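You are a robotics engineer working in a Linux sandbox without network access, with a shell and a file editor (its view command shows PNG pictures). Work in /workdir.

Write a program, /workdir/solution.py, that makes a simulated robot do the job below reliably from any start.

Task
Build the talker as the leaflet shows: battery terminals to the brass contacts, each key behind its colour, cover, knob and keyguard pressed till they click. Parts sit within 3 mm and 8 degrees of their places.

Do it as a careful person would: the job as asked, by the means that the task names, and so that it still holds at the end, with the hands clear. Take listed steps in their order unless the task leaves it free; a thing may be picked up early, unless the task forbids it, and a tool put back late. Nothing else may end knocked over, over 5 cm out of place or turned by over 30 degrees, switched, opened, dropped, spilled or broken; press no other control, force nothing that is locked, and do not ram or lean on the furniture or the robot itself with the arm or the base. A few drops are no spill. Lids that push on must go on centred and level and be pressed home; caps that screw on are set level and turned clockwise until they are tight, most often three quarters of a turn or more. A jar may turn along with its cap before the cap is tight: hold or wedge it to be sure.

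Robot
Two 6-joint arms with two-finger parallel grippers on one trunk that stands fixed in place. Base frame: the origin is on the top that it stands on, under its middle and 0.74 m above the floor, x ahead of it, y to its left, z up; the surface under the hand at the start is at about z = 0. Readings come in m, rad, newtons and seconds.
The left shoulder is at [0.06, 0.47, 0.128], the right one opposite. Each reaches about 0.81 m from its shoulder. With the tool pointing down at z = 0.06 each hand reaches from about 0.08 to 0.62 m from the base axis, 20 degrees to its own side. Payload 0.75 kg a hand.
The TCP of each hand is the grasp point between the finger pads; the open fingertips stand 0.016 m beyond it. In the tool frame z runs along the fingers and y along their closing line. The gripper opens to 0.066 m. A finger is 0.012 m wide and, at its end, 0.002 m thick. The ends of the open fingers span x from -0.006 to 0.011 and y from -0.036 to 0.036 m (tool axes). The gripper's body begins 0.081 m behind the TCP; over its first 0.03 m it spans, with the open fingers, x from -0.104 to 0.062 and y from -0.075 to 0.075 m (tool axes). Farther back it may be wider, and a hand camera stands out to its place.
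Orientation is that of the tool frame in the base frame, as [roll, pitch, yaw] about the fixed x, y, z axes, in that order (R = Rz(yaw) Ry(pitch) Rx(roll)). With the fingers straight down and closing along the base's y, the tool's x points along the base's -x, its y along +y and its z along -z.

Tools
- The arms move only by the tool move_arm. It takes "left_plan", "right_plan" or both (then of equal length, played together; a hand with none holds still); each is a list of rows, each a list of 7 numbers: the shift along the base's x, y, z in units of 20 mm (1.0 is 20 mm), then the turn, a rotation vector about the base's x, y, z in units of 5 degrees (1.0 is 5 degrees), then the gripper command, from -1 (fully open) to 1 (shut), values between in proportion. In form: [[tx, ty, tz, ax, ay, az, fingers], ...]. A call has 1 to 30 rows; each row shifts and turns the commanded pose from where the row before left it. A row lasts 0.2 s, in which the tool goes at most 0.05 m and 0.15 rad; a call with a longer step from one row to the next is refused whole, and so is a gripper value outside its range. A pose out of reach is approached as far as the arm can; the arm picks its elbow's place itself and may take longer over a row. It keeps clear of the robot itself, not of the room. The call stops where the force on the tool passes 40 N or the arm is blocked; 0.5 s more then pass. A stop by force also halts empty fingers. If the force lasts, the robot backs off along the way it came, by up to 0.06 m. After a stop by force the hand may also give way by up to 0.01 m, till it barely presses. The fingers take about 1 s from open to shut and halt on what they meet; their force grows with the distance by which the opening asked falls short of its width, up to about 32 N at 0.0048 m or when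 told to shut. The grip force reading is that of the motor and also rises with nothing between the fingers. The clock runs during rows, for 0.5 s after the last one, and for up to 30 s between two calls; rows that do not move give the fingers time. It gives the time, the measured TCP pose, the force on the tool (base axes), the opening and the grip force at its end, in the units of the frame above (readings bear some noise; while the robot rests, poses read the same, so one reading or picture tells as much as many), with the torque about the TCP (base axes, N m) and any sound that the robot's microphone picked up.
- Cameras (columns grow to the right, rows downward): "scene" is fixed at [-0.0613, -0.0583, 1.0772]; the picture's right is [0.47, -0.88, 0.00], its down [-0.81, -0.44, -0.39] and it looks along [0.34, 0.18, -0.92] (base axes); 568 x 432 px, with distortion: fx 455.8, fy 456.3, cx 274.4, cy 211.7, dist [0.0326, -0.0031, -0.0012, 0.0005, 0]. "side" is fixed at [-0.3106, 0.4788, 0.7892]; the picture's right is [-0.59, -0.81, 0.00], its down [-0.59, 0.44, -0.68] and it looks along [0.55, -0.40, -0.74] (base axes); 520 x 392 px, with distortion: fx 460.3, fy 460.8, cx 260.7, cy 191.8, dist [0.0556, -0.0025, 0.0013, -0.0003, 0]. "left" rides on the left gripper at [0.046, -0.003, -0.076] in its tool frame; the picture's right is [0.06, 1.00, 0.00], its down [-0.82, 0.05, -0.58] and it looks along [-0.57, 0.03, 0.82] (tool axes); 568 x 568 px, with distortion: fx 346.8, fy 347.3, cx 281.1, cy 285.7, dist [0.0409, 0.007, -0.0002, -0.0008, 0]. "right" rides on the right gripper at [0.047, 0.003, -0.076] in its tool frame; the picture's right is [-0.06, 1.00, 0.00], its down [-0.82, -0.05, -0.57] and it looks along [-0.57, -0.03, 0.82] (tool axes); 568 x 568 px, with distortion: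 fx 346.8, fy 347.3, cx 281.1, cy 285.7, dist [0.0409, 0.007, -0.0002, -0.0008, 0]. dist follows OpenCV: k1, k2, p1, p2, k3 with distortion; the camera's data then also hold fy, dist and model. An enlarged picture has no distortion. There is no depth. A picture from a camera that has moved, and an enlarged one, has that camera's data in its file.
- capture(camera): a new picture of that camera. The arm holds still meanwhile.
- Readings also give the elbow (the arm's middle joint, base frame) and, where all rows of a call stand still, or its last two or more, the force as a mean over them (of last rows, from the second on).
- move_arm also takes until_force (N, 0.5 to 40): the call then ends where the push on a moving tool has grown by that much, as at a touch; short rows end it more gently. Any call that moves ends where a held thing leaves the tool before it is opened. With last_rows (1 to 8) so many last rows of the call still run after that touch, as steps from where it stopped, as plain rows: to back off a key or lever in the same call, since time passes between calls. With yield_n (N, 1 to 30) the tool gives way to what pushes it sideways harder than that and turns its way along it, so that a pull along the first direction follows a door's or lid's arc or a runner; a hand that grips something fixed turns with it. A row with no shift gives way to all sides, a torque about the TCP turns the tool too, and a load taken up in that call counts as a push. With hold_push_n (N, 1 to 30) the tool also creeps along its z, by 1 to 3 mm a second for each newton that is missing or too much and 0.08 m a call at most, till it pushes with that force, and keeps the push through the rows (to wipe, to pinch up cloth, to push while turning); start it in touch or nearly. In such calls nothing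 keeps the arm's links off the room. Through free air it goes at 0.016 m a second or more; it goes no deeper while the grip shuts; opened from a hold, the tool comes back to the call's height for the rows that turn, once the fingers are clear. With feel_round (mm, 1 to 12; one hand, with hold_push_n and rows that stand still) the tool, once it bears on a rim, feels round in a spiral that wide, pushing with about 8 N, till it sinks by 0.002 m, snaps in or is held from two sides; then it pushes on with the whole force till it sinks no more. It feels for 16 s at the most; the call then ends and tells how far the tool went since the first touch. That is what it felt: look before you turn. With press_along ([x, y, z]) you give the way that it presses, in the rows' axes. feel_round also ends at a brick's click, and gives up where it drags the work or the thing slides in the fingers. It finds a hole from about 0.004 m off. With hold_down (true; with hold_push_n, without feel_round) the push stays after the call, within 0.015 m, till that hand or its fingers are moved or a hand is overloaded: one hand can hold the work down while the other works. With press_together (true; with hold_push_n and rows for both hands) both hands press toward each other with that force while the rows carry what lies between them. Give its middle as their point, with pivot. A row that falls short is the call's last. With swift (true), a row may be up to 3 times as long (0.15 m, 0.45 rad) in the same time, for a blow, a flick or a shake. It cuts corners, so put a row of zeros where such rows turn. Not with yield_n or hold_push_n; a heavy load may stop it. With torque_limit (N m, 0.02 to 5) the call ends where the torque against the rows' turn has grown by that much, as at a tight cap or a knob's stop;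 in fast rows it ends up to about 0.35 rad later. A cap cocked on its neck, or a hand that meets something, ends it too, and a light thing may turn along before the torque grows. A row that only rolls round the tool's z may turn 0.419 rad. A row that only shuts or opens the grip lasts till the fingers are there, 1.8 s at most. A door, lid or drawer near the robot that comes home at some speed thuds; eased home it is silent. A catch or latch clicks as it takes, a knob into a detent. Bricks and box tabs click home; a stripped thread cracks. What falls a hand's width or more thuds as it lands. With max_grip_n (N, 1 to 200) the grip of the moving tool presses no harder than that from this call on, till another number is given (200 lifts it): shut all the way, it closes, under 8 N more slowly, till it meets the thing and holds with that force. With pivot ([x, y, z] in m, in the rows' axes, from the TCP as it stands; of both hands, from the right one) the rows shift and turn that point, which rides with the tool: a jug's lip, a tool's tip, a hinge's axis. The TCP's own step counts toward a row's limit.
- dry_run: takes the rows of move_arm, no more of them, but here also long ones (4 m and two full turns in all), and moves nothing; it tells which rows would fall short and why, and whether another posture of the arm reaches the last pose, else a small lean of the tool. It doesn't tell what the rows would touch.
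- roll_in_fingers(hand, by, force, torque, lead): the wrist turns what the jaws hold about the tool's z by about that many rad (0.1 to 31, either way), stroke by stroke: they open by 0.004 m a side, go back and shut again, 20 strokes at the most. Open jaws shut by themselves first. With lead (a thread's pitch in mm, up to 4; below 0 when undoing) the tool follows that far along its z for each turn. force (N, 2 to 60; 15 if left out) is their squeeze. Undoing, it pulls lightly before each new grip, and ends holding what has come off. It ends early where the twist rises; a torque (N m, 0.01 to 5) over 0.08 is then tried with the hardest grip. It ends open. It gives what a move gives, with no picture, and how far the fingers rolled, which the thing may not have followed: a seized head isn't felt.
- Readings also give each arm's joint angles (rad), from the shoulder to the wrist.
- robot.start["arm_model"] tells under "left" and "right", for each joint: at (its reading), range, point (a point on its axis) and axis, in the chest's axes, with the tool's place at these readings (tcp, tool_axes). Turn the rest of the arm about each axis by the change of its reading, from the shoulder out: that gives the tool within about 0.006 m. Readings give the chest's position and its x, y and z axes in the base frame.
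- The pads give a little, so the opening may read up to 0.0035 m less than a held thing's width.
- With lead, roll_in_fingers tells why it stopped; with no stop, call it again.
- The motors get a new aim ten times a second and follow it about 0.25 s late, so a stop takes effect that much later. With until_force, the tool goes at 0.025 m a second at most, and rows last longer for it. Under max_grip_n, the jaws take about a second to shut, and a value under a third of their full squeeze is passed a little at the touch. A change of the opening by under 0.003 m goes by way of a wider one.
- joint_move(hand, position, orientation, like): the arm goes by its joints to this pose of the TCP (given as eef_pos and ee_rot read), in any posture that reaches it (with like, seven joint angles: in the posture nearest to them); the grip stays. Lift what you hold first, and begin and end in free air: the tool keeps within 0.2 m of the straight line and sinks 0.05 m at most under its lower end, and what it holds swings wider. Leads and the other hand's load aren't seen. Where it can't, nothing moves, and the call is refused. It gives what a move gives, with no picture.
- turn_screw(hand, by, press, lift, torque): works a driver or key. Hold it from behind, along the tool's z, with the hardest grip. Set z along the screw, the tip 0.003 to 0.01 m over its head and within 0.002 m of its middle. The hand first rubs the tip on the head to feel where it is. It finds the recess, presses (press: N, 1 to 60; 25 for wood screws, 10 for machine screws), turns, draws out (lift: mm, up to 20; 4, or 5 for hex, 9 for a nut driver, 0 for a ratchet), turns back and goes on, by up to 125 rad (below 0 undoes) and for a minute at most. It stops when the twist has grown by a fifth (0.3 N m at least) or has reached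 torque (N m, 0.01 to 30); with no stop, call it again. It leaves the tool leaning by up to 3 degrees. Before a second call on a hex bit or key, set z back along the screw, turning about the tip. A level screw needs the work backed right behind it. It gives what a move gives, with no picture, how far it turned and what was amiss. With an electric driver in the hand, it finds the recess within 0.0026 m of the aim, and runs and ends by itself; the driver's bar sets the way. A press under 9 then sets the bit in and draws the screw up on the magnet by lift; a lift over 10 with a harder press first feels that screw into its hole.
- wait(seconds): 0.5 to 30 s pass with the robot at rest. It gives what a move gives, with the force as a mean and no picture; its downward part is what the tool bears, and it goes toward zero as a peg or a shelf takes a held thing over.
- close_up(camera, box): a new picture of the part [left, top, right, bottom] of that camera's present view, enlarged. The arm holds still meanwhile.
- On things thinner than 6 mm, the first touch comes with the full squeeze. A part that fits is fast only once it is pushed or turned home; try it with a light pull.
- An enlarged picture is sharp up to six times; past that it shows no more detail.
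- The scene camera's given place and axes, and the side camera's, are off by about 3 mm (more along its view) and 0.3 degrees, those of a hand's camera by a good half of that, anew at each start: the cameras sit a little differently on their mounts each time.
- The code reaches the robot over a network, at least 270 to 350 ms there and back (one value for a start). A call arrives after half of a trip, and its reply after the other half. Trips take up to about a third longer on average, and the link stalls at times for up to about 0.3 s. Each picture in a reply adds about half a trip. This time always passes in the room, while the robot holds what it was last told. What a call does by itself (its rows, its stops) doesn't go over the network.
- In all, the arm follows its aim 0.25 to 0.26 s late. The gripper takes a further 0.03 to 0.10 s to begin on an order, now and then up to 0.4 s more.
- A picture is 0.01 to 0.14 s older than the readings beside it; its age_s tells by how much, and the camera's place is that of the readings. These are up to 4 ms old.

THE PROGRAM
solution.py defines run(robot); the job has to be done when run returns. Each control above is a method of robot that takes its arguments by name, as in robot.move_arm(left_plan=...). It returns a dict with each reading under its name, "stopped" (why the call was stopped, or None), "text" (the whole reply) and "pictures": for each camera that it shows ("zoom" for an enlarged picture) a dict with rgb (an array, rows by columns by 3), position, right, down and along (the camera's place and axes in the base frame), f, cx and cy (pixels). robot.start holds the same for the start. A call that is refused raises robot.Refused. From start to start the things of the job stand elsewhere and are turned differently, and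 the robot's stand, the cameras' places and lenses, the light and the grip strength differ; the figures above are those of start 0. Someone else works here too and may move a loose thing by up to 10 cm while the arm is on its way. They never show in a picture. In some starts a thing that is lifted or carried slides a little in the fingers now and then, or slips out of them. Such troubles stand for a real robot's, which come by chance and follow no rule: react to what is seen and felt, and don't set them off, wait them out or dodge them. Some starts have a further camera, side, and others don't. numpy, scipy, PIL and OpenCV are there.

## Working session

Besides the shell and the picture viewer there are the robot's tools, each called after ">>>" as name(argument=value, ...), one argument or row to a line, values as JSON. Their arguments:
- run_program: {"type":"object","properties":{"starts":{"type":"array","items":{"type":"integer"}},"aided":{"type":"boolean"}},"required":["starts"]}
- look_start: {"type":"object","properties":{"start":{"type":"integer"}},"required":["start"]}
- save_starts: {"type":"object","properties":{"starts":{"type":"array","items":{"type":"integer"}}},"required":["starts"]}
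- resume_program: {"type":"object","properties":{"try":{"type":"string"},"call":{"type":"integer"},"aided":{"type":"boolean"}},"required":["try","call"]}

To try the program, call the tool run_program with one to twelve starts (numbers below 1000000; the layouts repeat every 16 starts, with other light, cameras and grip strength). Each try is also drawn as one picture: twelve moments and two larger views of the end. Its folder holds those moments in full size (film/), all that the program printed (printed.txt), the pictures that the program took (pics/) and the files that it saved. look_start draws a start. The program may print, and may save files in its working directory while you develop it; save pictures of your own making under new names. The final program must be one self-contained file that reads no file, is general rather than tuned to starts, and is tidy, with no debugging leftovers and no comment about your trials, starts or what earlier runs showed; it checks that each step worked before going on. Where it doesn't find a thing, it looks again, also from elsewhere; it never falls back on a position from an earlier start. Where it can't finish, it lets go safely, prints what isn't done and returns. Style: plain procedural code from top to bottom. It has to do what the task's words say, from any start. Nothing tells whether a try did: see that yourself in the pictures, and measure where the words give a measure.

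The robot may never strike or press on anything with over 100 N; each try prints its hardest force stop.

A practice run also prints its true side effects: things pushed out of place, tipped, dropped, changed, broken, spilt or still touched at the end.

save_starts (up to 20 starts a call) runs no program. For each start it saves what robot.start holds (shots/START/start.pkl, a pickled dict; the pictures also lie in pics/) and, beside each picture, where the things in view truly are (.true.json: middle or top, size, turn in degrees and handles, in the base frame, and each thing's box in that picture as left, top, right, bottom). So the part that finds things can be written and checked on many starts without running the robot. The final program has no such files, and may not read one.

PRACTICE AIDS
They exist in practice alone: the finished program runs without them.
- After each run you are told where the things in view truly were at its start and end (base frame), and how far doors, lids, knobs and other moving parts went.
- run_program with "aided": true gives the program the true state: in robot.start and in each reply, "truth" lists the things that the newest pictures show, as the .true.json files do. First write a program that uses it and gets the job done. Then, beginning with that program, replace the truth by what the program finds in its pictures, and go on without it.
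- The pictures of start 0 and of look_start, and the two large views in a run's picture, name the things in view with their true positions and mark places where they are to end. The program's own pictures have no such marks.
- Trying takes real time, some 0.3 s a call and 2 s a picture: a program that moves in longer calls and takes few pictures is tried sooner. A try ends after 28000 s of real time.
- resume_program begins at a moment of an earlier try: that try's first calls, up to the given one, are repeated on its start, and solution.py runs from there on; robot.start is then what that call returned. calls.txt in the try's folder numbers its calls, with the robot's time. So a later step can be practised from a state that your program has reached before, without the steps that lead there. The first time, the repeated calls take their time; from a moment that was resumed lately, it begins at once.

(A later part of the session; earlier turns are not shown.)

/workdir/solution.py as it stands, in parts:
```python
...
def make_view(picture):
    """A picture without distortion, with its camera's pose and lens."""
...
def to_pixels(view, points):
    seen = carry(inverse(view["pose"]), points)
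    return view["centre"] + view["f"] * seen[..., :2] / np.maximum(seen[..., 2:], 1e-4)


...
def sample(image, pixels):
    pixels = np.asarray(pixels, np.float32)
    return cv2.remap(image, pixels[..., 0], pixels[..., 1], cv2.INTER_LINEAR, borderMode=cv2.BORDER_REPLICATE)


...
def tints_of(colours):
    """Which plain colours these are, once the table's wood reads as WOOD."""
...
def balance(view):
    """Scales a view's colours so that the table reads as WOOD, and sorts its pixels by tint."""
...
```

>>> run_program(
  starts=[5133,5151,5152,5171,5188,5205,5224],
)

```text
start 5133: the program ran to its end; ended at 784 s after 332 calls; force stops 0; side effects: none; picture: runs/031_start5133/film.png
truly, at the start (base frame, m): block battery middle [0.294, 0.121, 0.013], turned -139.0 degrees; small speaker middle [0.221, 0.432, 0.01], turned -75.0 degrees; key switch middle [0.422, 0.102, 0.013], turned -113.0 degrees; blue key middle [0.138, -0.317, 0.013], turned -178.0 degrees; key switch middle [0.406, 0.051, 0.013], turned -168.0 degrees; green key middle [0.222, -0.309, 0.013], turned -95.0 degrees; key switch middle [0.039, 0.292, 0.013], turned 167.0 degrees; red key middle [0.136, -0.155, 0.013], turned -83.0 degrees; speaker cover middle [0.408, 0.288, 0.017], turned 31.0 degrees; volume knob middle [0.072, 0.23, 0.01], turned 162.0 degrees; keyguard middle [0.31, -0.303, 0.014], turned -93.0 degrees; talker base middle [0.267, -0.03, 0.028], turned -90.0 degrees; leaflet middle [0.554, -0.042, 0.133], turned -90.0 degrees
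truly, at the end (base frame, m): block battery middle [0.309, 0.029, 0.023], turned -90.0 degrees; small speaker middle [0.308, -0.047, 0.02], turned 15.0 degrees; key switch middle [0.243, -0.029, 0.023], turned 0.0 degrees; blue key middle [0.243, 0.04, 0.041], turned -43.0 degrees; key switch middle [0.243, -0.097, 0.023], turned 180.0 degrees; green key middle [0.243, -0.029, 0.041], turned -95.0 degrees; key switch middle [0.243, 0.039, 0.023], turned 180.0 degrees; red key middle [0.242, -0.097, 0.041], turned -113.0 degrees; speaker cover middle [0.309, -0.029, 0.027], turned -90.0 degrees; volume knob middle [0.308, -0.103, 0.054], turned -34.0 degrees; keyguard middle [0.243, -0.029, 0.024], turned -90.0 degrees
The talker is built.

start 5151: the program ran to its end; ended at 841 s after 350 calls; force stops 0; side effects: none; picture: runs/031_start5151/film.png
truly, at the start (base frame, m): block battery middle [0.193, 0.124, 0.013], turned -67.0 degrees; small speaker middle [0.241, 0.2, 0.01], turned 15.0 degrees; key switch middle [0.184, 0.445, 0.013], turned -32.0 degrees; blue key middle [0.188, -0.196, 0.013], turned -161.0 degrees; key switch middle [0.053, 0.11, 0.013], turned 130.0 degrees; green key middle [0.312, -0.46, 0.013], turned 155.0 degrees; key switch middle [0.509, 0.298, 0.013], turned 34.0 degrees; red key middle [0.302, -0.198, 0.013], turned -63.0 degrees; speaker cover middle [0.395, 0.314, 0.017], turned -107.0 degrees; volume knob middle [0.284, 0.26, 0.01], turned 169.0 degrees; keyguard middle [0.403, -0.253, 0.014], turned -78.0 degrees
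truly, at the end (base frame, m): block battery middle [0.358, 0.078, 0.023], turned -90.0 degrees; small speaker middle [0.358, 0.003, 0.02], turned 15.0 degrees; key switch middle [0.292, 0.088, 0.023], turned 0.0 degrees; blue key middle [0.292, 0.088, 0.041], turned -161.0 degrees; key switch middle [0.293, -0.047, 0.023], turned 180.0 degrees; green key middle [0.292, 0.02, 0.041], turned -175.0 degrees; key switch middle [0.292, 0.021, 0.023], turned -90.0 degrees; red key middle [0.293, -0.048, 0.041], turned -63.0 degrees; speaker cover middle [0.359, 0.02, 0.027], turned -90.0 degrees; volume knob middle [0.359, -0.054, 0.054], turned 154.0 degrees; keyguard middle [0.293, 0.02, 0.024], turned -90.0 degrees
The talker is built.

start 5152: the program ran to its end; ended at 801 s after 357 calls; force stops 0; side effects: none; picture: runs/031_start5152/film.png
truly, at the start (base frame, m): block battery middle [0.297, 0.178, 0.013], turned -71.0 degrees; small speaker middle [0.295, 0.305, 0.01], turned 171.0 degrees; key switch middle [0.591, 0.237, 0.013], turned -97.0 degrees; blue key middle [0.157, -0.242, 0.013], turned -92.0 degrees; key switch middle [0.178, -0.052, 0.013], turned 155.0 degrees; green key middle [0.183, -0.341, 0.013], turned -103.0 degrees; key switch middle [0.095, 0.35, 0.013], turned 150.0 degrees; red key middle [0.2, -0.144, 0.013], turned -109.0 degrees; speaker cover middle [0.398, 0.265, 0.017], turned -90.0 degrees; volume knob middle [0.198, 0.336, 0.01], turned 6.0 degrees; keyguard middle [0.364, -0.265, 0.014], turned -92.0 degrees; talker base middle [0.317, 0.02, 0.028], turned -90.0 degrees; leaflet middle [0.583, -0.085, 0.133], turned -79.0 degrees
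truly, at the end (base frame, m): block battery middle [0.357, 0.079, 0.023], turned -90.0 degrees; small speaker middle [0.357, 0.004, 0.02], turned 156.0 degrees; key switch middle [0.291, 0.021, 0.023], turned -90.0 degrees; blue key middle [0.291, 0.088, 0.041], turned 75.0 degrees; key switch middle [0.292, -0.047, 0.023], turned -180.0 degrees; green key middle [0.291, 0.02, 0.041], turned 49.0 degrees; key switch middle [0.291, 0.089, 0.023], turned -180.0 degrees; red key middle [0.292, -0.048, 0.041], turned -124.0 degrees; speaker cover middle [0.358, 0.021, 0.027], turned -90.0 degrees; volume knob middle [0.358, -0.053, 0.054], turned -174.0 degrees; keyguard middle [0.292, 0.021, 0.024], turned -90.0 degrees
The talker is built.

start 5171: the program ran to its end; ended at 775 s after 337 calls; force stops 0; side effects: none; picture: runs/031_start5171/film.png
truly, at the start (base frame, m): block battery middle [0.14, 0.18, 0.013], turned -99.0 degrees; small speaker middle [0.138, 0.064, 0.01], turned -37.0 degrees; key switch middle [0.248, 0.278, 0.013], turned -62.0 degrees; blue key middle [0.144, -0.218, 0.013], turned -59.0 degrees; key switch middle [0.265, 0.209, 0.013], turned -18.0 degrees; green key middle [0.204, -0.336, 0.013], turned -69.0 degrees; key switch middle [0.194, 0.128, 0.013], turned -104.0 degrees; red key middle [0.284, -0.183, 0.013], turned -157.0 degrees; speaker cover middle [0.397, 0.326, 0.017], turned -96.0 degrees; volume knob middle [0.29, 0.336, 0.01], turned 135.0 degrees; keyguard middle [0.385, -0.263, 0.014], turned -95.0 degrees; talker base middle [0.317, 0.02, 0.028], turned -90.0 degrees; leaflet middle [0.587, -0.043, 0.133], turned -95.0 degrees
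truly, at the end (base frame, m): block battery middle [0.358, 0.079, 0.023], turned -90.0 degrees; small speaker middle [0.358, 0.002, 0.02], turned -23.0 degrees; key switch middle [0.292, 0.089, 0.023], turned -90.0 degrees; blue key middle [0.293, 0.089, 0.041], turned 90.0 degrees; key switch middle [0.292, 0.021, 0.023], turned -90.0 degrees; green key middle [0.292, 0.02, 0.041], turned 82.0 degrees; key switch middle [0.292, -0.047, 0.023], turned -90.0 degrees; red key middle [0.292, -0.047, 0.041], turned -172.0 degrees; speaker cover middle [0.358, 0.021, 0.027], turned -90.0 degrees; volume knob middle [0.358, -0.053, 0.054], turned -90.0 degrees; keyguard middle [0.292, 0.021, 0.024], turned -90.0 degrees
The talker is built.

start 5188: the program ran to its end; ended at 796 s after 351 calls; force stops 0; side effects: none; picture: runs/031_start5188/film.png
truly, at the start (base frame, m): block battery middle [0.261, 0.178, 0.013], turned -49.0 degrees; small speaker middle [0.483, 0.142, 0.01], turned -154.0 degrees; key switch middle [0.059, 0.258, 0.013], turned -66.0 degrees; blue key middle [0.334, -0.354, 0.013], turned -77.0 degrees; key switch middle [0.359, 0.379, 0.013], turned -122.0 degrees; green key middle [0.358, -0.48, 0.013], turned -140.0 degrees; key switch middle [0.094, 0.013, 0.013], turned 103.0 degrees; red key middle [0.269, -0.223, 0.013], turned -91.0 degrees; speaker cover middle [0.37, 0.218, 0.017], turned -96.0 degrees; volume knob middle [0.113, 0.272, 0.01], turned -64.0 degrees; keyguard middle [0.45, -0.301, 0.014], turned -80.0 degrees; talker base middle [0.317, -0.03, 0.028], turned -90.0 degrees
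truly, at the end (base frame, m): block battery middle [0.358, 0.03, 0.023], turned -90.0 degrees; small speaker middle [0.358, -0.046, 0.02], turned -169.0 degrees; key switch middle [0.292, -0.029, 0.023], turned 90.0 degrees; blue key middle [0.292, 0.04, 0.041], turned -16.0 degrees; key switch middle [0.292, 0.04, 0.023], turned -180.0 degrees; green key middle [0.292, -0.029, 0.041], turned -93.0 degrees; key switch middle [0.292, -0.096, 0.023], turned -180.0 degrees; red key middle [0.292, -0.097, 0.041], turned -91.0 degrees; speaker cover middle [0.358, -0.028, 0.027], turned -90.0 degrees; volume knob middle [0.358, -0.102, 0.054], turned 131.0 degrees; keyguard middle [0.292, -0.028, 0.024], turned -90.0 degrees
The talker is built.

start 5205: the program ran to its end; ended at 783 s after 338 calls; force stops 0; side effects: none; picture: runs/031_start5205/film.png
truly, at the start (base frame, m): block battery middle [0.264, 0.19, 0.013], turned -47.0 degrees; small speaker middle [0.462, 0.035, 0.01], turned 91.0 degrees; key switch middle [0.323, 0.318, 0.013], turned -1.0 degrees; blue key middle [0.203, -0.261, 0.013], turned -90.0 degrees; key switch middle [0.473, -0.044, 0.013], turned -46.0 degrees; green key middle [0.233, -0.429, 0.013], turned 107.0 degrees; key switch middle [0.122, 0.229, 0.013], turned 115.0 degrees; red key middle [0.295, -0.222, 0.013], turned -86.0 degrees; speaker cover middle [0.429, 0.254, 0.017], turned -76.0 degrees; volume knob middle [0.267, 0.302, 0.01], turned 36.0 degrees; keyguard middle [0.442, -0.321, 0.014], turned -75.0 degrees; talker base middle [0.317, -0.03, 0.028], turned -90.0 degrees; leaflet middle [0.615, -0.017, 0.133], turned -90.0 degrees
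truly, at the end (base frame, m): block battery middle [0.358, 0.028, 0.023], turned -90.0 degrees; small speaker middle [0.359, -0.048, 0.02], turned 77.0 degrees; key switch middle [0.292, 0.038, 0.023], turned -90.0 degrees; blue key middle [0.291, 0.038, 0.041], turned -104.0 degrees; key switch middle [0.292, -0.098, 0.023], turned 0.0 degrees; green key middle [0.292, -0.03, 0.041], turned 92.0 degrees; key switch middle [0.292, -0.03, 0.023], turned 90.0 degrees; red key middle [0.292, -0.098, 0.041], turned -87.0 degrees; speaker cover middle [0.358, -0.029, 0.027], turned -90.0 degrees; volume knob middle [0.359, -0.103, 0.054], turned -174.0 degrees; keyguard middle [0.292, -0.03, 0.024], turned -90.0 degrees
The talker is built.

start 5224: the program ran to its end; ended at 832 s after 388 calls; force stops 0; side effects: none; picture: runs/031_start5224/film.png
truly, at the start (base frame, m): block battery middle [0.246, 0.242, 0.013], turned -69.0 degrees; small speaker middle [0.185, 0.055, 0.01], turned -122.0 degrees; key switch middle [0.097, 0.282, 0.013], turned -53.0 degrees; blue key middle [0.205, -0.139, 0.013], turned -54.0 degrees; key switch middle [0.111, 0.048, 0.013], turned 16.0 degrees; green key middle [0.292, -0.353, 0.013], turned -179.0 degrees; key switch middle [0.164, 0.315, 0.013], turned -108.0 degrees; red key middle [0.31, -0.176, 0.013], turned 42.0 degrees; speaker cover middle [0.42, 0.33, 0.017], turned -96.0 degrees; volume knob middle [0.341, 0.328, 0.01], turned -129.0 degrees; keyguard middle [0.41, -0.25, 0.014], turned 82.0 degrees
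truly, at the end (base frame, m): block battery middle [0.356, 0.08, 0.023], turned -89.0 degrees; small speaker middle [0.357, 0.005, 0.02], turned -106.0 degrees; key switch middle [0.292, 0.022, 0.023], turned -90.0 degrees; blue key middle [0.291, 0.09, 0.041], turned -54.0 degrees; key switch middle [0.292, -0.046, 0.023], turned 90.0 degrees; green key middle [0.292, 0.022, 0.041], turned -146.0 degrees; key switch middle [0.291, 0.09, 0.023], turned -180.0 degrees; red key middle [0.292, -0.046, 0.041], turned 41.0 degrees; speaker cover middle [0.357, 0.022, 0.027], turned -90.0 degrees; volume knob middle [0.358, -0.052, 0.054], turned -158.0 degrees; keyguard middle [0.291, 0.022, 0.024], turned 90.0 degrees
The talker is built.
```

```bash
cd /workdir && ls runs/031_start5224 && for d in runs/030_* runs/031_*; do echo "$d: $(cat $d/printed.txt | tr '\n' '|')"; done; tail -3 runs/031_start5224/calls.txt; md5sum solution.py
```

```text
calls.txt
film
film.png
pics
printed.txt
solution.py
runs/030_start5009: The talker is built.|
runs/030_start5026: The talker is built.|
runs/030_start5046: The talker is built.|
runs/030_start5063: The talker is built.|
runs/030_start5081: The talker is built.|
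runs/030_start5099: The talker is built.|
runs/030_start5116: The talker is built.|
runs/031_start5133: The talker is built.|
runs/031_start5151: The talker is built.|
runs/031_start5152: The talker is built.|
runs/031_start5171: The talker is built.|
runs/031_start5188: The talker is built.|
runs/031_start5205: The talker is built.|
runs/031_start5224: The talker is built.|
386 823.7 s move_arm
387 830.6 s move_arm
388 831.8 s move_arm
694b43b08fd45671abe04e8fc63a40cb  solution.py
```

>>> run_program(
  starts=[5242,5262,61234,72345,83456,94567,123460],
)

```text
start 5242: the program ran to its end; ended at 833 s after 364 calls; force stops 0; side effects: none; picture: runs/032_start5242/film.png
truly, at the start (base frame, m): block battery middle [0.227, 0.253, 0.013], turned -92.0 degrees; small speaker middle [0.449, 0.471, 0.01], turned 162.0 degrees; key switch middle [0.188, -0.019, 0.013], turned -155.0 degrees; blue key middle [0.207, -0.238, 0.013], turned -96.0 degrees; key switch middle [0.092, 0.336, 0.013], turned -3.0 degrees; green key middle [0.209, -0.422, 0.013], turned 12.0 degrees; key switch middle [0.312, 0.403, 0.013], turned -103.0 degrees; red key middle [0.302, -0.145, 0.013], turned -74.0 degrees; speaker cover middle [0.484, 0.245, 0.017], turned -153.0 degrees; volume knob middle [0.17, 0.299, 0.01], turned -126.0 degrees; keyguard middle [0.384, -0.222, 0.014], turned -91.0 degrees; leaflet middle [0.599, -0.083, 0.133], turned -86.0 degrees
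truly, at the end (base frame, m): block battery middle [0.358, 0.079, 0.023], turned -90.0 degrees; small speaker middle [0.359, 0.002, 0.02], turned 116.0 degrees; key switch middle [0.293, -0.048, 0.023], turned -180.0 degrees; blue key middle [0.292, 0.088, 0.041], turned -96.0 degrees; key switch middle [0.293, 0.02, 0.023], turned 90.0 degrees; green key middle [0.293, 0.02, 0.041], turned -168.0 degrees; red key middle [0.292, -0.048, 0.041], turned -88.0 degrees; speaker cover middle [0.359, 0.02, 0.027], turned -90.0 degrees; volume knob middle [0.359, -0.054, 0.054], turned 62.0 degrees; keyguard middle [0.293, 0.02, 0.024], turned -90.0 degrees
The talker is built.

start 5262: the program ran to its end; ended at 781 s after 348 calls; force stops 0; side effects: none; picture: runs/032_start5262/film.png
truly, at the start (base frame, m): block battery middle [0.231, 0.202, 0.013], turned 116.0 degrees; small speaker middle [0.399, 0.034, 0.01], turned -38.0 degrees; key switch middle [0.268, 0.341, 0.013], turned 143.0 degrees; blue key middle [0.111, -0.281, 0.013], turned -60.0 degrees; key switch middle [0.23, 0.288, 0.013], turned 158.0 degrees; green key middle [0.313, -0.521, 0.013], turned 114.0 degrees; key switch middle [0.134, 0.054, 0.013], turned -2.0 degrees; red key middle [0.228, -0.219, 0.013], turned -94.0 degrees; speaker cover middle [0.369, 0.28, 0.017], turned -99.0 degrees; volume knob middle [0.106, 0.315, 0.01], turned -53.0 degrees; keyguard middle [0.37, -0.304, 0.014], turned -114.0 degrees; talker base middle [0.267, -0.03, 0.028], turned -90.0 degrees; leaflet middle [0.555, 0.074, 0.133], turned -92.0 degrees
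truly, at the end (base frame, m): block battery middle [0.309, 0.028, 0.023], turned -90.0 degrees; small speaker middle [0.309, -0.048, 0.02], turned -52.0 degrees; key switch middle [0.243, 0.038, 0.023], turned 90.0 degrees; blue key middle [0.242, 0.038, 0.041], turned 45.0 degrees; key switch middle [0.243, -0.03, 0.023], turned 90.0 degrees; green key middle [0.242, -0.031, 0.041], turned 176.0 degrees; key switch middle [0.243, -0.098, 0.023], turned 90.0 degrees; red key middle [0.242, -0.099, 0.041], turned -108.0 degrees; speaker cover middle [0.309, -0.03, 0.027], turned -90.0 degrees; volume knob middle [0.309, -0.104, 0.054], turned 157.0 degrees; keyguard middle [0.243, -0.03, 0.024], turned -90.0 degrees
The talker is built.

start 61234: the program ran to its end; ended at 775 s after 345 calls; force stops 0; side effects: none; picture: runs/032_start61234/film.png
truly, at the start (base frame, m): block battery middle [0.202, 0.136, 0.013], turned -46.0 degrees; small speaker middle [0.024, 0.093, 0.01], turned 14.0 degrees; key switch middle [0.208, 0.271, 0.013], turned 122.0 degrees; blue key middle [0.116, -0.214, 0.013], turned -65.0 degrees; key switch middle [0.205, 0.202, 0.013], turned -94.0 degrees; green key middle [0.221, -0.428, 0.013], turned -61.0 degrees; key switch middle [0.387, 0.04, 0.013], turned -1.0 degrees; red key middle [0.133, -0.101, 0.013], turned -99.0 degrees; speaker cover middle [0.342, 0.264, 0.017], turned -93.0 degrees; volume knob middle [0.238, 0.316, 0.01], turned -92.0 degrees; keyguard middle [0.337, -0.341, 0.014], turned -75.0 degrees; talker base middle [0.267, -0.03, 0.028], turned -90.0 degrees; leaflet middle [0.551, -0.012, 0.133], turned -92.0 degrees
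truly, at the end (base frame, m): block battery middle [0.309, 0.028, 0.023], turned -90.0 degrees; small speaker middle [0.308, -0.047, 0.02], turned -19.0 degrees; key switch middle [0.243, 0.039, 0.023], turned 90.0 degrees; blue key middle [0.242, 0.039, 0.041], turned -96.0 degrees; key switch middle [0.243, -0.029, 0.023], turned 0.0 degrees; green key middle [0.242, -0.029, 0.041], turned -32.0 degrees; key switch middle [0.242, -0.097, 0.023], turned 0.0 degrees; red key middle [0.242, -0.097, 0.041], turned -129.0 degrees; speaker cover middle [0.309, -0.029, 0.027], turned -90.0 degrees; volume knob middle [0.309, -0.103, 0.054], turned 43.0 degrees; keyguard middle [0.243, -0.029, 0.024], turned -90.0 degrees
The talker is built.

start 72345: the program ran to its end; ended at 834 s after 371 calls; force stops 0; side effects: none; picture: runs/032_start72345/film.png
truly, at the start (base frame, m): block battery middle [0.14, 0.088, 0.013], turned -70.0 degrees; small speaker middle [0.408, -0.035, 0.01], turned -39.0 degrees; key switch middle [0.254, 0.271, 0.013], turned 52.0 degrees; blue key middle [0.169, -0.332, 0.013], turned -176.0 degrees; key switch middle [0.1, 0.162, 0.013], turned 38.0 degrees; green key middle [0.193, -0.42, 0.013], turned -65.0 degrees; key switch middle [0.257, 0.176, 0.013], turned -23.0 degrees; red key middle [0.12, -0.23, 0.013], turned -93.0 degrees; speaker cover middle [0.403, 0.231, 0.017], turned -105.0 degrees; volume knob middle [0.061, 0.297, 0.01], turned -3.0 degrees; keyguard middle [0.351, -0.29, 0.014], turned -107.0 degrees; talker base middle [0.267, -0.03, 0.028], turned -90.0 degrees; leaflet middle [0.575, -0.078, 0.133], turned -90.0 degrees
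truly, at the end (base frame, m): block battery middle [0.306, 0.024, 0.023], turned -89.0 degrees; small speaker middle [0.308, -0.052, 0.02], turned -38.0 degrees; key switch middle [0.24, 0.033, 0.023], turned 1.0 degrees; blue key middle [0.24, 0.032, 0.041], turned -21.0 degrees; key switch middle [0.242, -0.103, 0.023], turned 1.0 degrees; green key middle [0.241, -0.036, 0.041], turned -34.0 degrees; key switch middle [0.241, -0.035, 0.023], turned -89.0 degrees; red key middle [0.242, -0.104, 0.041], turned -121.0 degrees; speaker cover middle [0.307, -0.034, 0.027], turned -89.0 degrees; volume knob middle [0.309, -0.108, 0.054], turned -121.0 degrees; keyguard middle [0.241, -0.035, 0.024], turned -89.0 degrees
The talker is built.

start 83456: the program ran to its end; ended at 835 s after 353 calls; force stops 0; side effects: none; picture: runs/032_start83456/film.png
truly, at the start (base frame, m): block battery middle [0.297, 0.178, 0.013], turned -71.0 degrees; small speaker middle [0.295, 0.305, 0.01], turned 171.0 degrees; key switch middle [0.591, 0.237, 0.013], turned -97.0 degrees; blue key middle [0.157, -0.242, 0.013], turned -92.0 degrees; key switch middle [0.178, -0.052, 0.013], turned 155.0 degrees; green key middle [0.183, -0.341, 0.013], turned -103.0 degrees; key switch middle [0.095, 0.35, 0.013], turned 150.0 degrees; red key middle [0.2, -0.144, 0.013], turned -109.0 degrees; speaker cover middle [0.398, 0.265, 0.017], turned -90.0 degrees; volume knob middle [0.198, 0.336, 0.01], turned 6.0 degrees; keyguard middle [0.364, -0.265, 0.014], turned -92.0 degrees; talker base middle [0.317, 0.02, 0.028], turned -90.0 degrees; leaflet middle [0.583, -0.085, 0.133], turned -79.0 degrees
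truly, at the end (base frame, m): block battery middle [0.359, 0.078, 0.023], turned -90.0 degrees; small speaker middle [0.359, 0.002, 0.02], turned 156.0 degrees; key switch middle [0.293, 0.02, 0.023], turned -90.0 degrees; blue key middle [0.293, 0.087, 0.041], turned 139.0 degrees; key switch middle [0.293, -0.048, 0.023], turned 180.0 degrees; green key middle [0.294, 0.02, 0.041], turned 63.0 degrees; key switch middle [0.293, 0.087, 0.023], turned 180.0 degrees; red key middle [0.293, -0.049, 0.041], turned -124.0 degrees; speaker cover middle [0.359, 0.02, 0.027], turned -90.0 degrees; volume knob middle [0.359, -0.054, 0.054], turned 156.0 degrees; keyguard middle [0.293, 0.02, 0.024], turned -90.0 degrees
The talker is built.

start 94567: the program ran to its end; ended at 794 s after 341 calls; force stops 0; side effects: none; picture: runs/032_start94567/film.png
truly, at the start (base frame, m): block battery middle [0.118, 0.119, 0.013], turned -104.0 degrees; small speaker middle [0.517, 0.33, 0.01], turned -179.0 degrees; key switch middle [0.263, -0.135, 0.013], turned -40.0 degrees; blue key middle [0.179, -0.251, 0.013], turned -118.0 degrees; key switch middle [0.171, 0.104, 0.013], turned 128.0 degrees; green key middle [0.28, -0.365, 0.013], turned -95.0 degrees; key switch middle [0.433, 0.052, 0.013], turned -164.0 degrees; red key middle [0.196, -0.166, 0.013], turned 90.0 degrees; speaker cover middle [0.413, 0.321, 0.017], turned -88.0 degrees; volume knob middle [0.19, 0.302, 0.01], turned -82.0 degrees; keyguard middle [0.378, -0.287, 0.014], turned -77.0 degrees; talker base middle [0.317, 0.02, 0.028], turned -90.0 degrees; leaflet middle [0.579, 0.014, 0.133], turned -86.0 degrees
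truly, at the end (base frame, m): block battery middle [0.358, 0.079, 0.023], turned -89.0 degrees; small speaker middle [0.358, 0.003, 0.02], turned -134.0 degrees; key switch middle [0.292, -0.048, 0.023], turned 0.0 degrees; blue key middle [0.292, 0.088, 0.041], turned 38.0 degrees; key switch middle [0.292, 0.088, 0.023], turned 90.0 degrees; green key middle [0.293, 0.02, 0.041], turned -4.0 degrees; key switch middle [0.293, 0.02, 0.023], turned -180.0 degrees; red key middle [0.292, -0.048, 0.041], turned 73.0 degrees; speaker cover middle [0.358, 0.021, 0.027], turned -90.0 degrees; volume knob middle [0.359, -0.053, 0.054], turned 83.0 degrees; keyguard middle [0.292, 0.02, 0.024], turned -90.0 degrees
The talker is built.

start 123460: the program ran to its end; ended at 781 s after 343 calls; force stops 0; side effects: none; picture: runs/032_start123460/film.png
truly, at the start (base frame, m): block battery middle [0.261, 0.178, 0.013], turned -49.0 degrees; small speaker middle [0.483, 0.142, 0.01], turned -154.0 degrees; key switch middle [0.059, 0.258, 0.013], turned -66.0 degrees; blue key middle [0.334, -0.354, 0.013], turned -77.0 degrees; key switch middle [0.359, 0.379, 0.013], turned -122.0 degrees; green key middle [0.358, -0.48, 0.013], turned -140.0 degrees; key switch middle [0.094, 0.013, 0.013], turned 103.0 degrees; red key middle [0.269, -0.223, 0.013], turned -91.0 degrees; speaker cover middle [0.37, 0.218, 0.017], turned -96.0 degrees; volume knob middle [0.113, 0.272, 0.01], turned -64.0 degrees; keyguard middle [0.45, -0.301, 0.014], turned -80.0 degrees; talker base middle [0.317, -0.03, 0.028], turned -90.0 degrees; leaflet middle [0.625, -0.041, 0.133], turned -90.0 degrees
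truly, at the end (base frame, m): block battery middle [0.355, 0.023, 0.023], turned -90.0 degrees; small speaker middle [0.355, -0.053, 0.02], turned -170.0 degrees; key switch middle [0.288, -0.035, 0.023], turned -90.0 degrees; blue key middle [0.289, 0.032, 0.041], turned -47.0 degrees; key switch middle [0.289, 0.033, 0.023], turned 180.0 degrees; green key middle [0.288, -0.036, 0.041], turned -95.0 degrees; key switch middle [0.289, -0.103, 0.023], turned 180.0 degrees; red key middle [0.289, -0.104, 0.041], turned -90.0 degrees; speaker cover middle [0.354, -0.035, 0.027], turned -90.0 degrees; volume knob middle [0.354, -0.109, 0.054], turned 131.0 degrees; keyguard middle [0.288, -0.035, 0.024], turned -90.0 degrees
The talker is built.
```

View /workdir/runs/032_start5242/film.png

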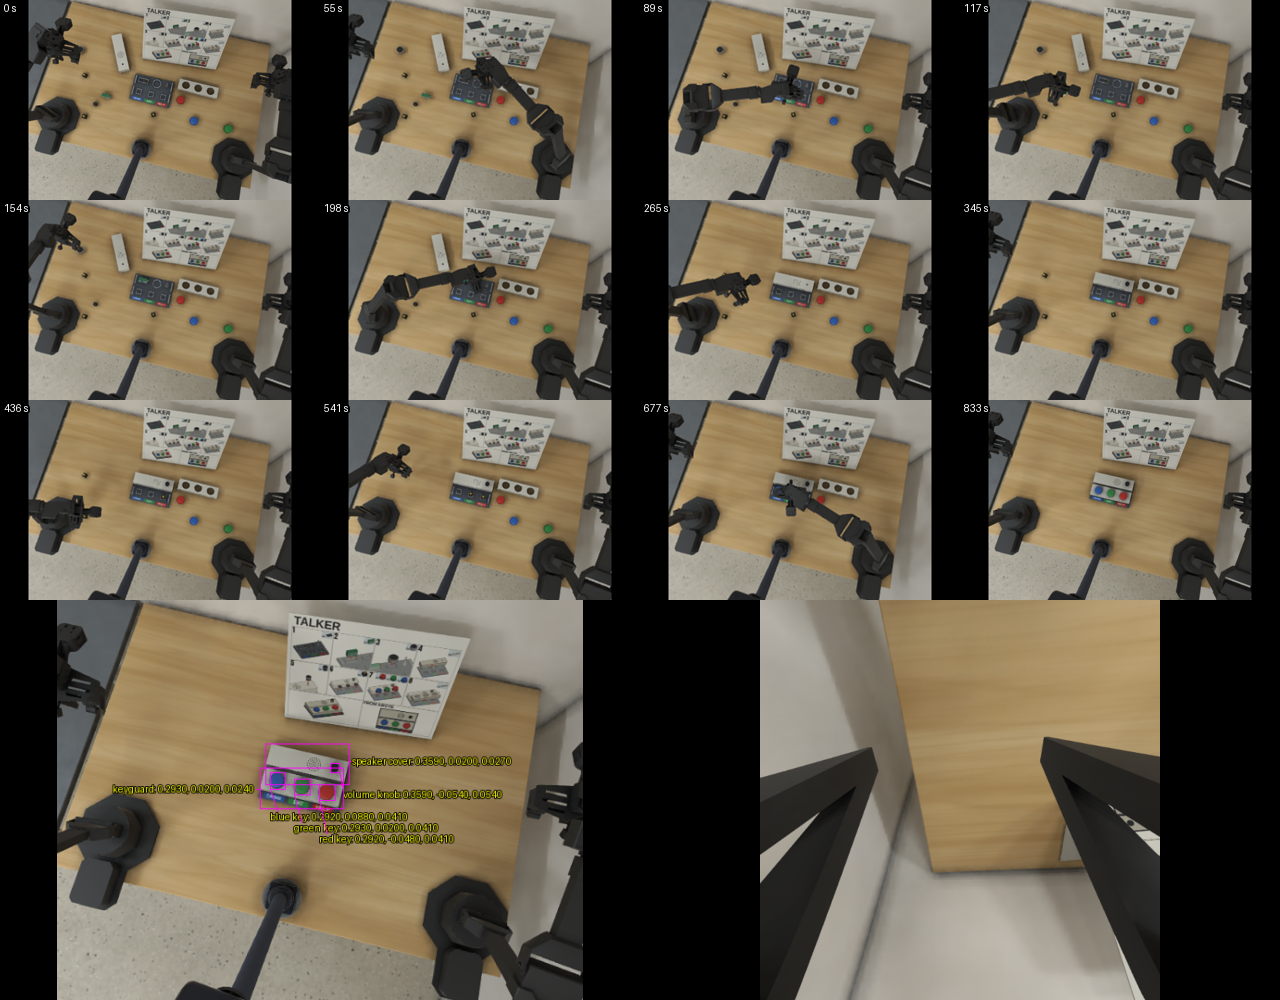

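View /workdir/runs/032_start123460/film.png

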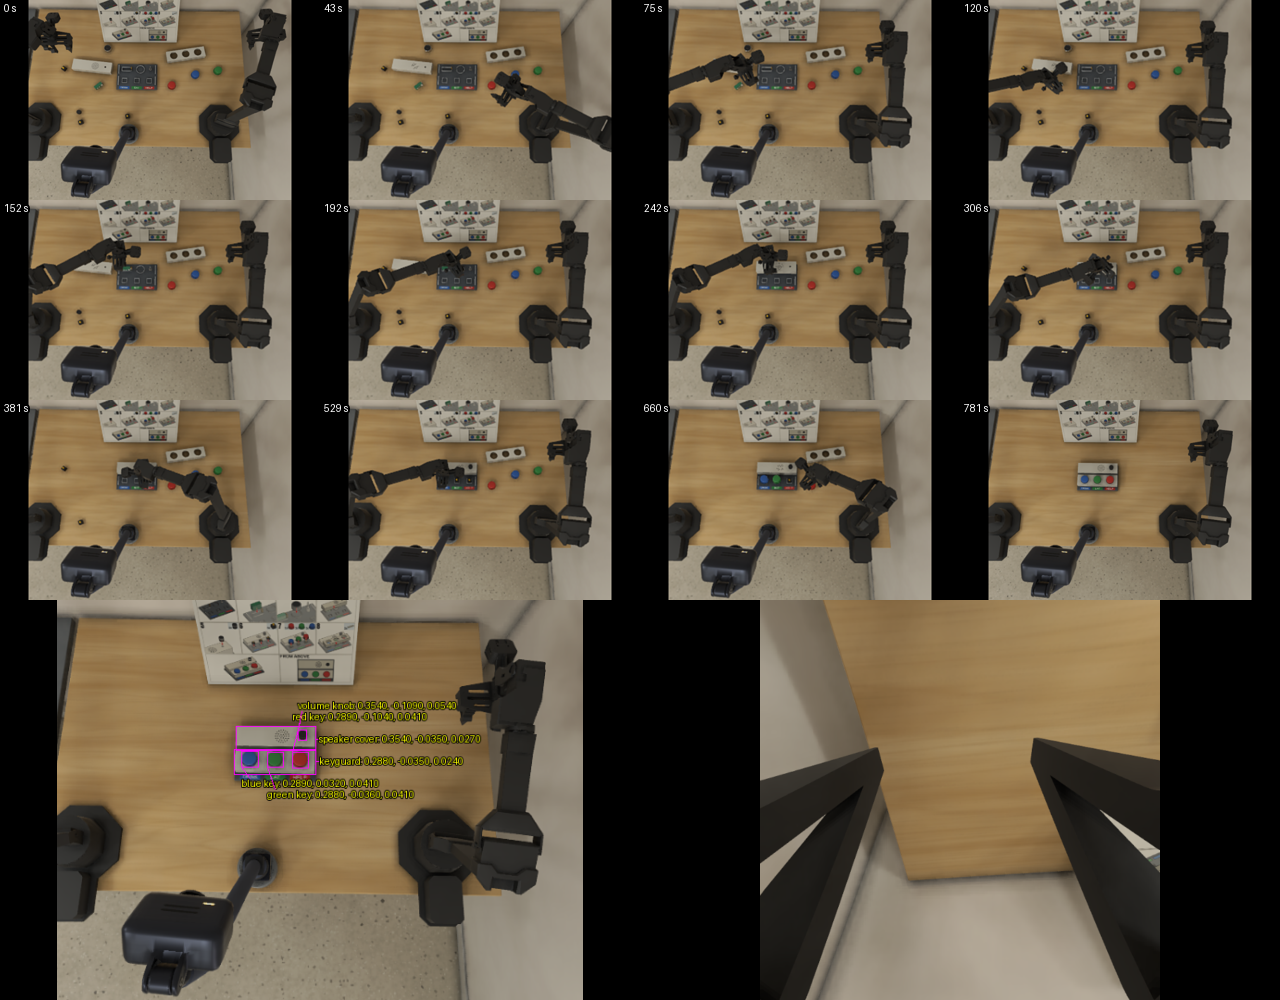

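```bash
cd /workdir && ls runs/032_start5242/film runs/032_start123460/film && ls runs/032_start5242/pics | grep png | tr '\n' ' ' && echo && ls runs/032_start123460/pics | grep png | tr '\n' ' '; for d in runs/032_*; do echo "$d: $(cat $d/printed.txt | tr '\n' '|')"; done
```

```text
runs/032_start123460/film:
00_0s.png
01_43s.png
02_75s.png
03_120s.png
04_152s.png
05_192s.png
06_242s.png
07_306s.png
08_381s.png
09_529s.png
10_660s.png
11_781s.png

runs/032_start5242/film:
00_0s.png
01_55s.png
02_89s.png
03_117s.png
04_154s.png
05_198s.png
06_265s.png
07_345s.png
08_436s.png
09_541s.png
10_677s.png
11_833s.png
000_left.png 000_right.png 000_scene.png 000_side.png 002_right.png 005_left.png 006_zoom.png 007_zoom.png 008_zoom.png 009_zoom.png 010_zoom.png 011_zoom.png 012_zoom.png 013_zoom.png 014_zoom.png 017_right.png 019_right.png 022_right.png 025_right.png 031_left.png 033_left.png 036_left.png 040_left.png 043_left.png 046_left.png 049_left.png 056_left.png 058_left.png 062_left.png 073_left.png 076_left.png 079_left.png 085_left.png 089_left.png 092_left.png 107_left.png 110_left.png 112_left.png 118_left.png 120_left.png 122_left.png 137_left.png 140_left.png 143_left.png 146_left.png 149_left.png 152_left.png 157_left.png 161_left.png 163_left.png 174_left.png 180_right.png 183_right.png 189_right.png 191_right.png 194_right.png 209_right.png 213_left.png 216_left.png 225_left.png 227_left.png 229_left.png 231_left.png 236_left.png 238_left.png 240_left.png 244_left.png 249_left.png 251_left.png 254_left.png 263_left.png 265_left.png 269_left.png 273_left.png 275_left.png 278_left.png 286_left.png 289_right.png 292_right.png 298_right.png 300_right.png 302_right.png 313_right.png 316_right.png 319_right.png 324_right.png 327_right.png 329_right.png 341_right.png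 343_right.png 346_right.png 351_right.png 353_right.png 356_right.png 365_right.png 367_right.png 370_right.png 376_right.png 378_right.png 382_right.png 394_right.png 399_left.png 
000_left.png 000_right.png 000_scene.png 000_side.png 002_right.png 005_left.png 006_zoom.png 007_zoom.png 008_zoom.png 009_zoom.png 010_zoom.png 011_zoom.png 012_zoom.png 013_zoom.png 014_zoom.png 018_right.png 020_right.png 024_right.png 028_right.png 034_left.png 036_left.png 040_left.png 043_left.png 047_left.png 050_left.png 052_left.png 059_left.png 061_left.png 065_left.png 076_left.png 079_left.png 082_left.png 088_left.png 091_left.png 094_left.png 107_left.png 109_left.png 113_left.png 119_left.png 121_left.png 124_left.png 134_left.png 136_left.png 140_left.png 146_left.png 150_left.png 153_left.png 171_left.png 177_right.png 180_right.png 186_right.png 188_right.png 191_right.png 199_right.png 212_right.png 216_left.png 219_left.png 222_left.png 224_left.png 227_left.png 233_left.png 235_left.png 238_left.png 248_left.png 250_left.png 254_left.png 258_left.png 260_left.png 263_left.png 272_left.png 275_right.png 278_right.png 284_right.png 286_right.png 289_right.png 298_right.png 301_right.png 304_right.png 309_right.png 313_right.png 316_right.png 325_right.png 327_right.png 331_right.png 335_right.png 337_right.png 340_right.png 348_right.png 351_right.png 354_right.png 359_right.png 361_right.png 365_right.png 377_right.png 379_right.png runs/032_start123460: The talker is built.|
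runs/032_start5242: The talker is built.|
runs/032_start5262: The talker is built.|
runs/032_start61234: The talker is built.|
runs/032_start72345: The talker is built.|
runs/032_start83456: The talker is built.|
runs/032_start94567: The talker is built.|
```

```bash
cd /workdir && python3 - <<'E'
from PIL import Image
import glob
def lastright(d): return sorted(glob.glob(f'runs/{d}/pics/*_right.png'))[-1]
fs=['runs/032_start5242/pics/286_left.png','runs/032_start5242/pics/300_right.png',lastright('032_start123460'),lastright('032_start72345')]
print(fs)
im=Image.new('RGB',(1136,1136))
for i,f in enumerate(fs): im.paste(Image.open(f).resize((568,568)),(568*(i%2),568*(i//2)))
im.save('/tmp/check_final.png')
E
```

```text
['runs/032_start5242/pics/286_left.png', 'runs/032_start5242/pics/300_right.png', 'runs/032_start123460/pics/379_right.png', 'runs/032_start72345/pics/407_right.png']
```

View /tmp/check_final.png

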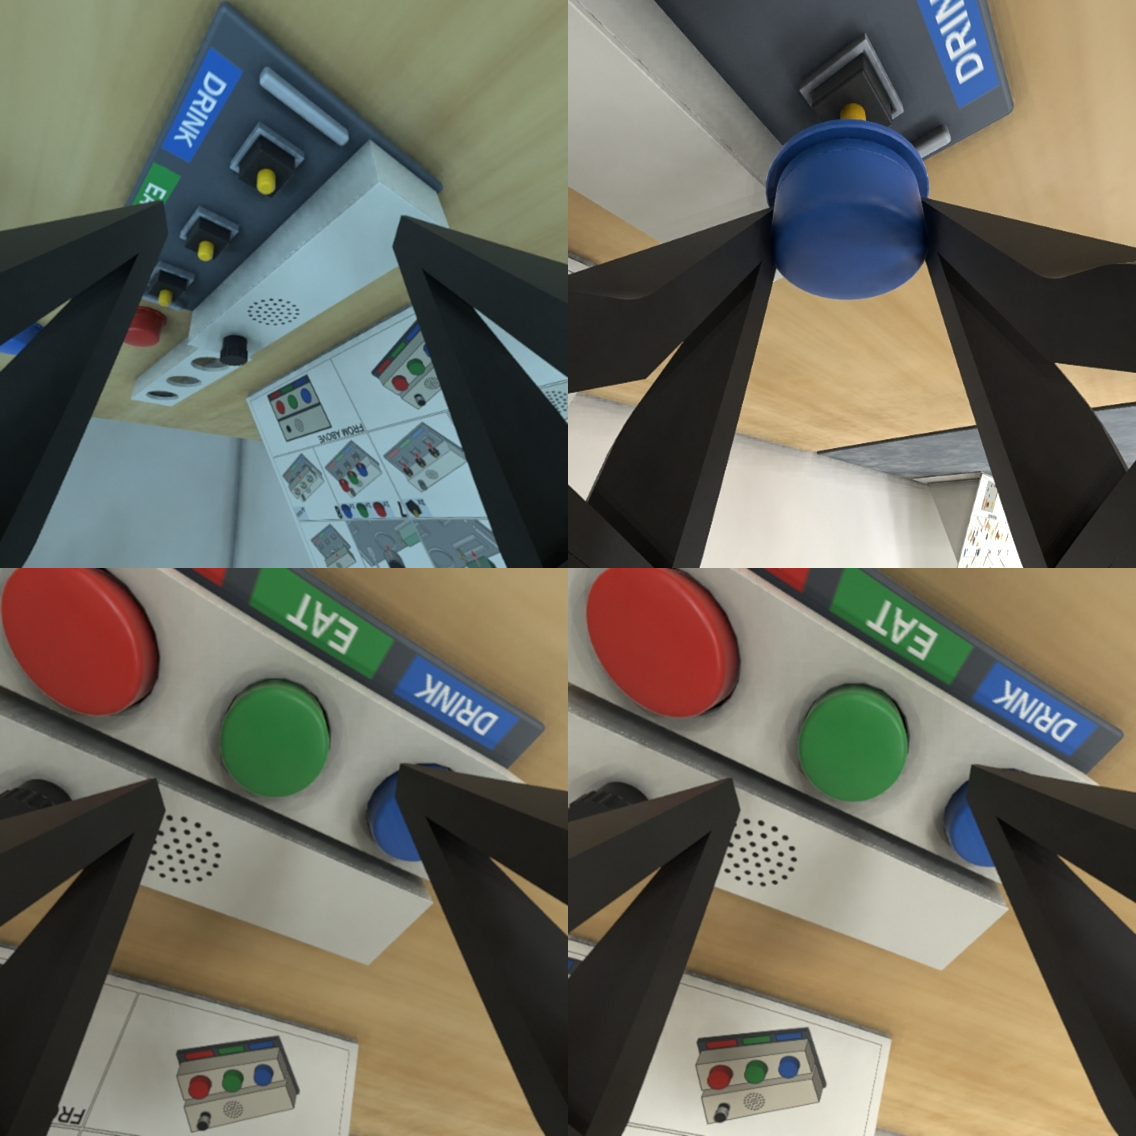

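```bash
cd /workdir && python3 - <<'E'
import json,glob,numpy as np
from PIL import Image
import solution as S
for d,base,guard in (('032_start123460',(0.317,-0.03),(0.288,-0.035)),('032_start72345',(0.267,-0.03),(0.241,-0.035)),('032_start5262',(0.267,-0.03),(0.243,-0.03))):
    cam=json.load(open(f'runs/{d}/pics/000_scene.json'))
    fr=sorted(glob.glob(f'runs/{d}/film/*.png'))
    out=[]
    for f in (fr[0],fr[-1]):
        rgb=np.array(Image.open(f).convert('RGB'))
        pic=dict(cam); pic['rgb']=rgb; pic.setdefault('f',cam.get('fx'))
        v=S.make_view(pic)
        xs=np.arange(-82,-53,0.25)*1e-3+base[0]; ys=np.arange(-120,120,0.25)*1e-3+base[1]
        g=np.stack([*np.meshgrid(xs,ys,indexing='ij'),np.full((len(xs),len(ys)),0.011)],-1)
        S.balance(v)
        t=S.tints_of(S.sample(v['colours'],S.to_pixels(v,g)))
        out.append(np.array([g[t[c]][:,:2].mean(0) for c in ('blue','green','red')]))
    print(d,rgb.shape,'labels moved (mm)',((out[1]-out[0]).mean(0)*1e3).round(1),' keyguard off its first place',((np.array(guard)-base-(-0.024,0))*1e3).round(1))
E
md5sum solution.py runs/032_start123460/solution.py
```

```text
032_start123460 (400, 640, 3) labels moved (mm) [nan nan]  keyguard off its first place [-5. -5.]
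032_start72345 (400, 640, 3) labels moved (mm) [nan nan]  keyguard off its first place [-2. -5.]
032_start5262 (400, 640, 3) labels moved (mm) [nan nan]  keyguard off its first place [-0.  0.]
694b43b08fd45671abe04e8fc63a40cb  solution.py
694b43b08fd45671abe04e8fc63a40cb  runs/032_start123460/solution.py<stdin>:16: RuntimeWarning: Mean of empty slice.
numpy/_core/_methods.py:136: RuntimeWarning: invalid value encountered in divide
  ret = um.true_divide(
```

```bash
cd /workdir && python3 - <<'E'
import json,glob,numpy as np
from PIL import Image
import solution as S
for d,base,guard in (('032_start123460',(0.317,-0.03),(0.288,-0.035)),('032_start72345',(0.267,-0.03),(0.241,-0.035)),('032_start5262',(0.267,-0.03),(0.243,-0.03))):
    cam=json.load(open(f'runs/{d}/pics/000_scene.json'))
    W,H=Image.open(f'runs/{d}/pics/000_scene.png').size
    fr=sorted(glob.glob(f'runs/{d}/film/*.png'))
    out=[]
    for f in (fr[0],fr[-1]):
        im=Image.open(f).convert('RGB'); s=min(640/W,400/H)
        x0,y0=(640-W*s)/2,(400-H*s)/2
        rgb=np.array(im.resize((W,H),Image.BICUBIC,box=(x0,y0,640-x0,400-y0)))
        pic=dict(cam); pic['rgb']=rgb; pic.setdefault('f',cam.get('fx'))
        v=S.make_view(pic)
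        xs=np.arange(-85,-52,0.25)*1e-3+base[0]; ys=np.arange(-120,120,0.25)*1e-3+base[1]
        g=np.stack([*np.meshgrid(xs,ys,indexing='ij'),np.full((len(xs),len(ys)),0.011)],-1)
        S.balance(v)
        t=S.tints_of(S.sample(v['colours'],S.to_pixels(v,g)))
        out.append(np.array([g[t[c]][:,:2].mean(0) for c in ('blue','green','red')]))
    print(d,(W,H),'labels moved (mm)',((out[1]-out[0])*1e3).round(1).tolist(),' keyguard off its first place',((np.array(guard)-base-(-0.024,0))*1e3).round(1))
E
```

```text
032_start123460 (568, 432) labels moved (mm) [[-4.8, -4.8], [-5.2, -4.8], [-4.9, -4.8]]  keyguard off its first place [-5. -5.]
032_start72345 (568, 432) labels moved (mm) [[-3.1, -5.7], [-1.3, -5.8], [-0.7, -4.4]]  keyguard off its first place [-2. -5.]
032_start5262 (568, 432) labels moved (mm) [[-1.3, -0.5], [-0.4, -0.3], [-0.3, 0.1]]  keyguard off its first place [-0.  0.]
```

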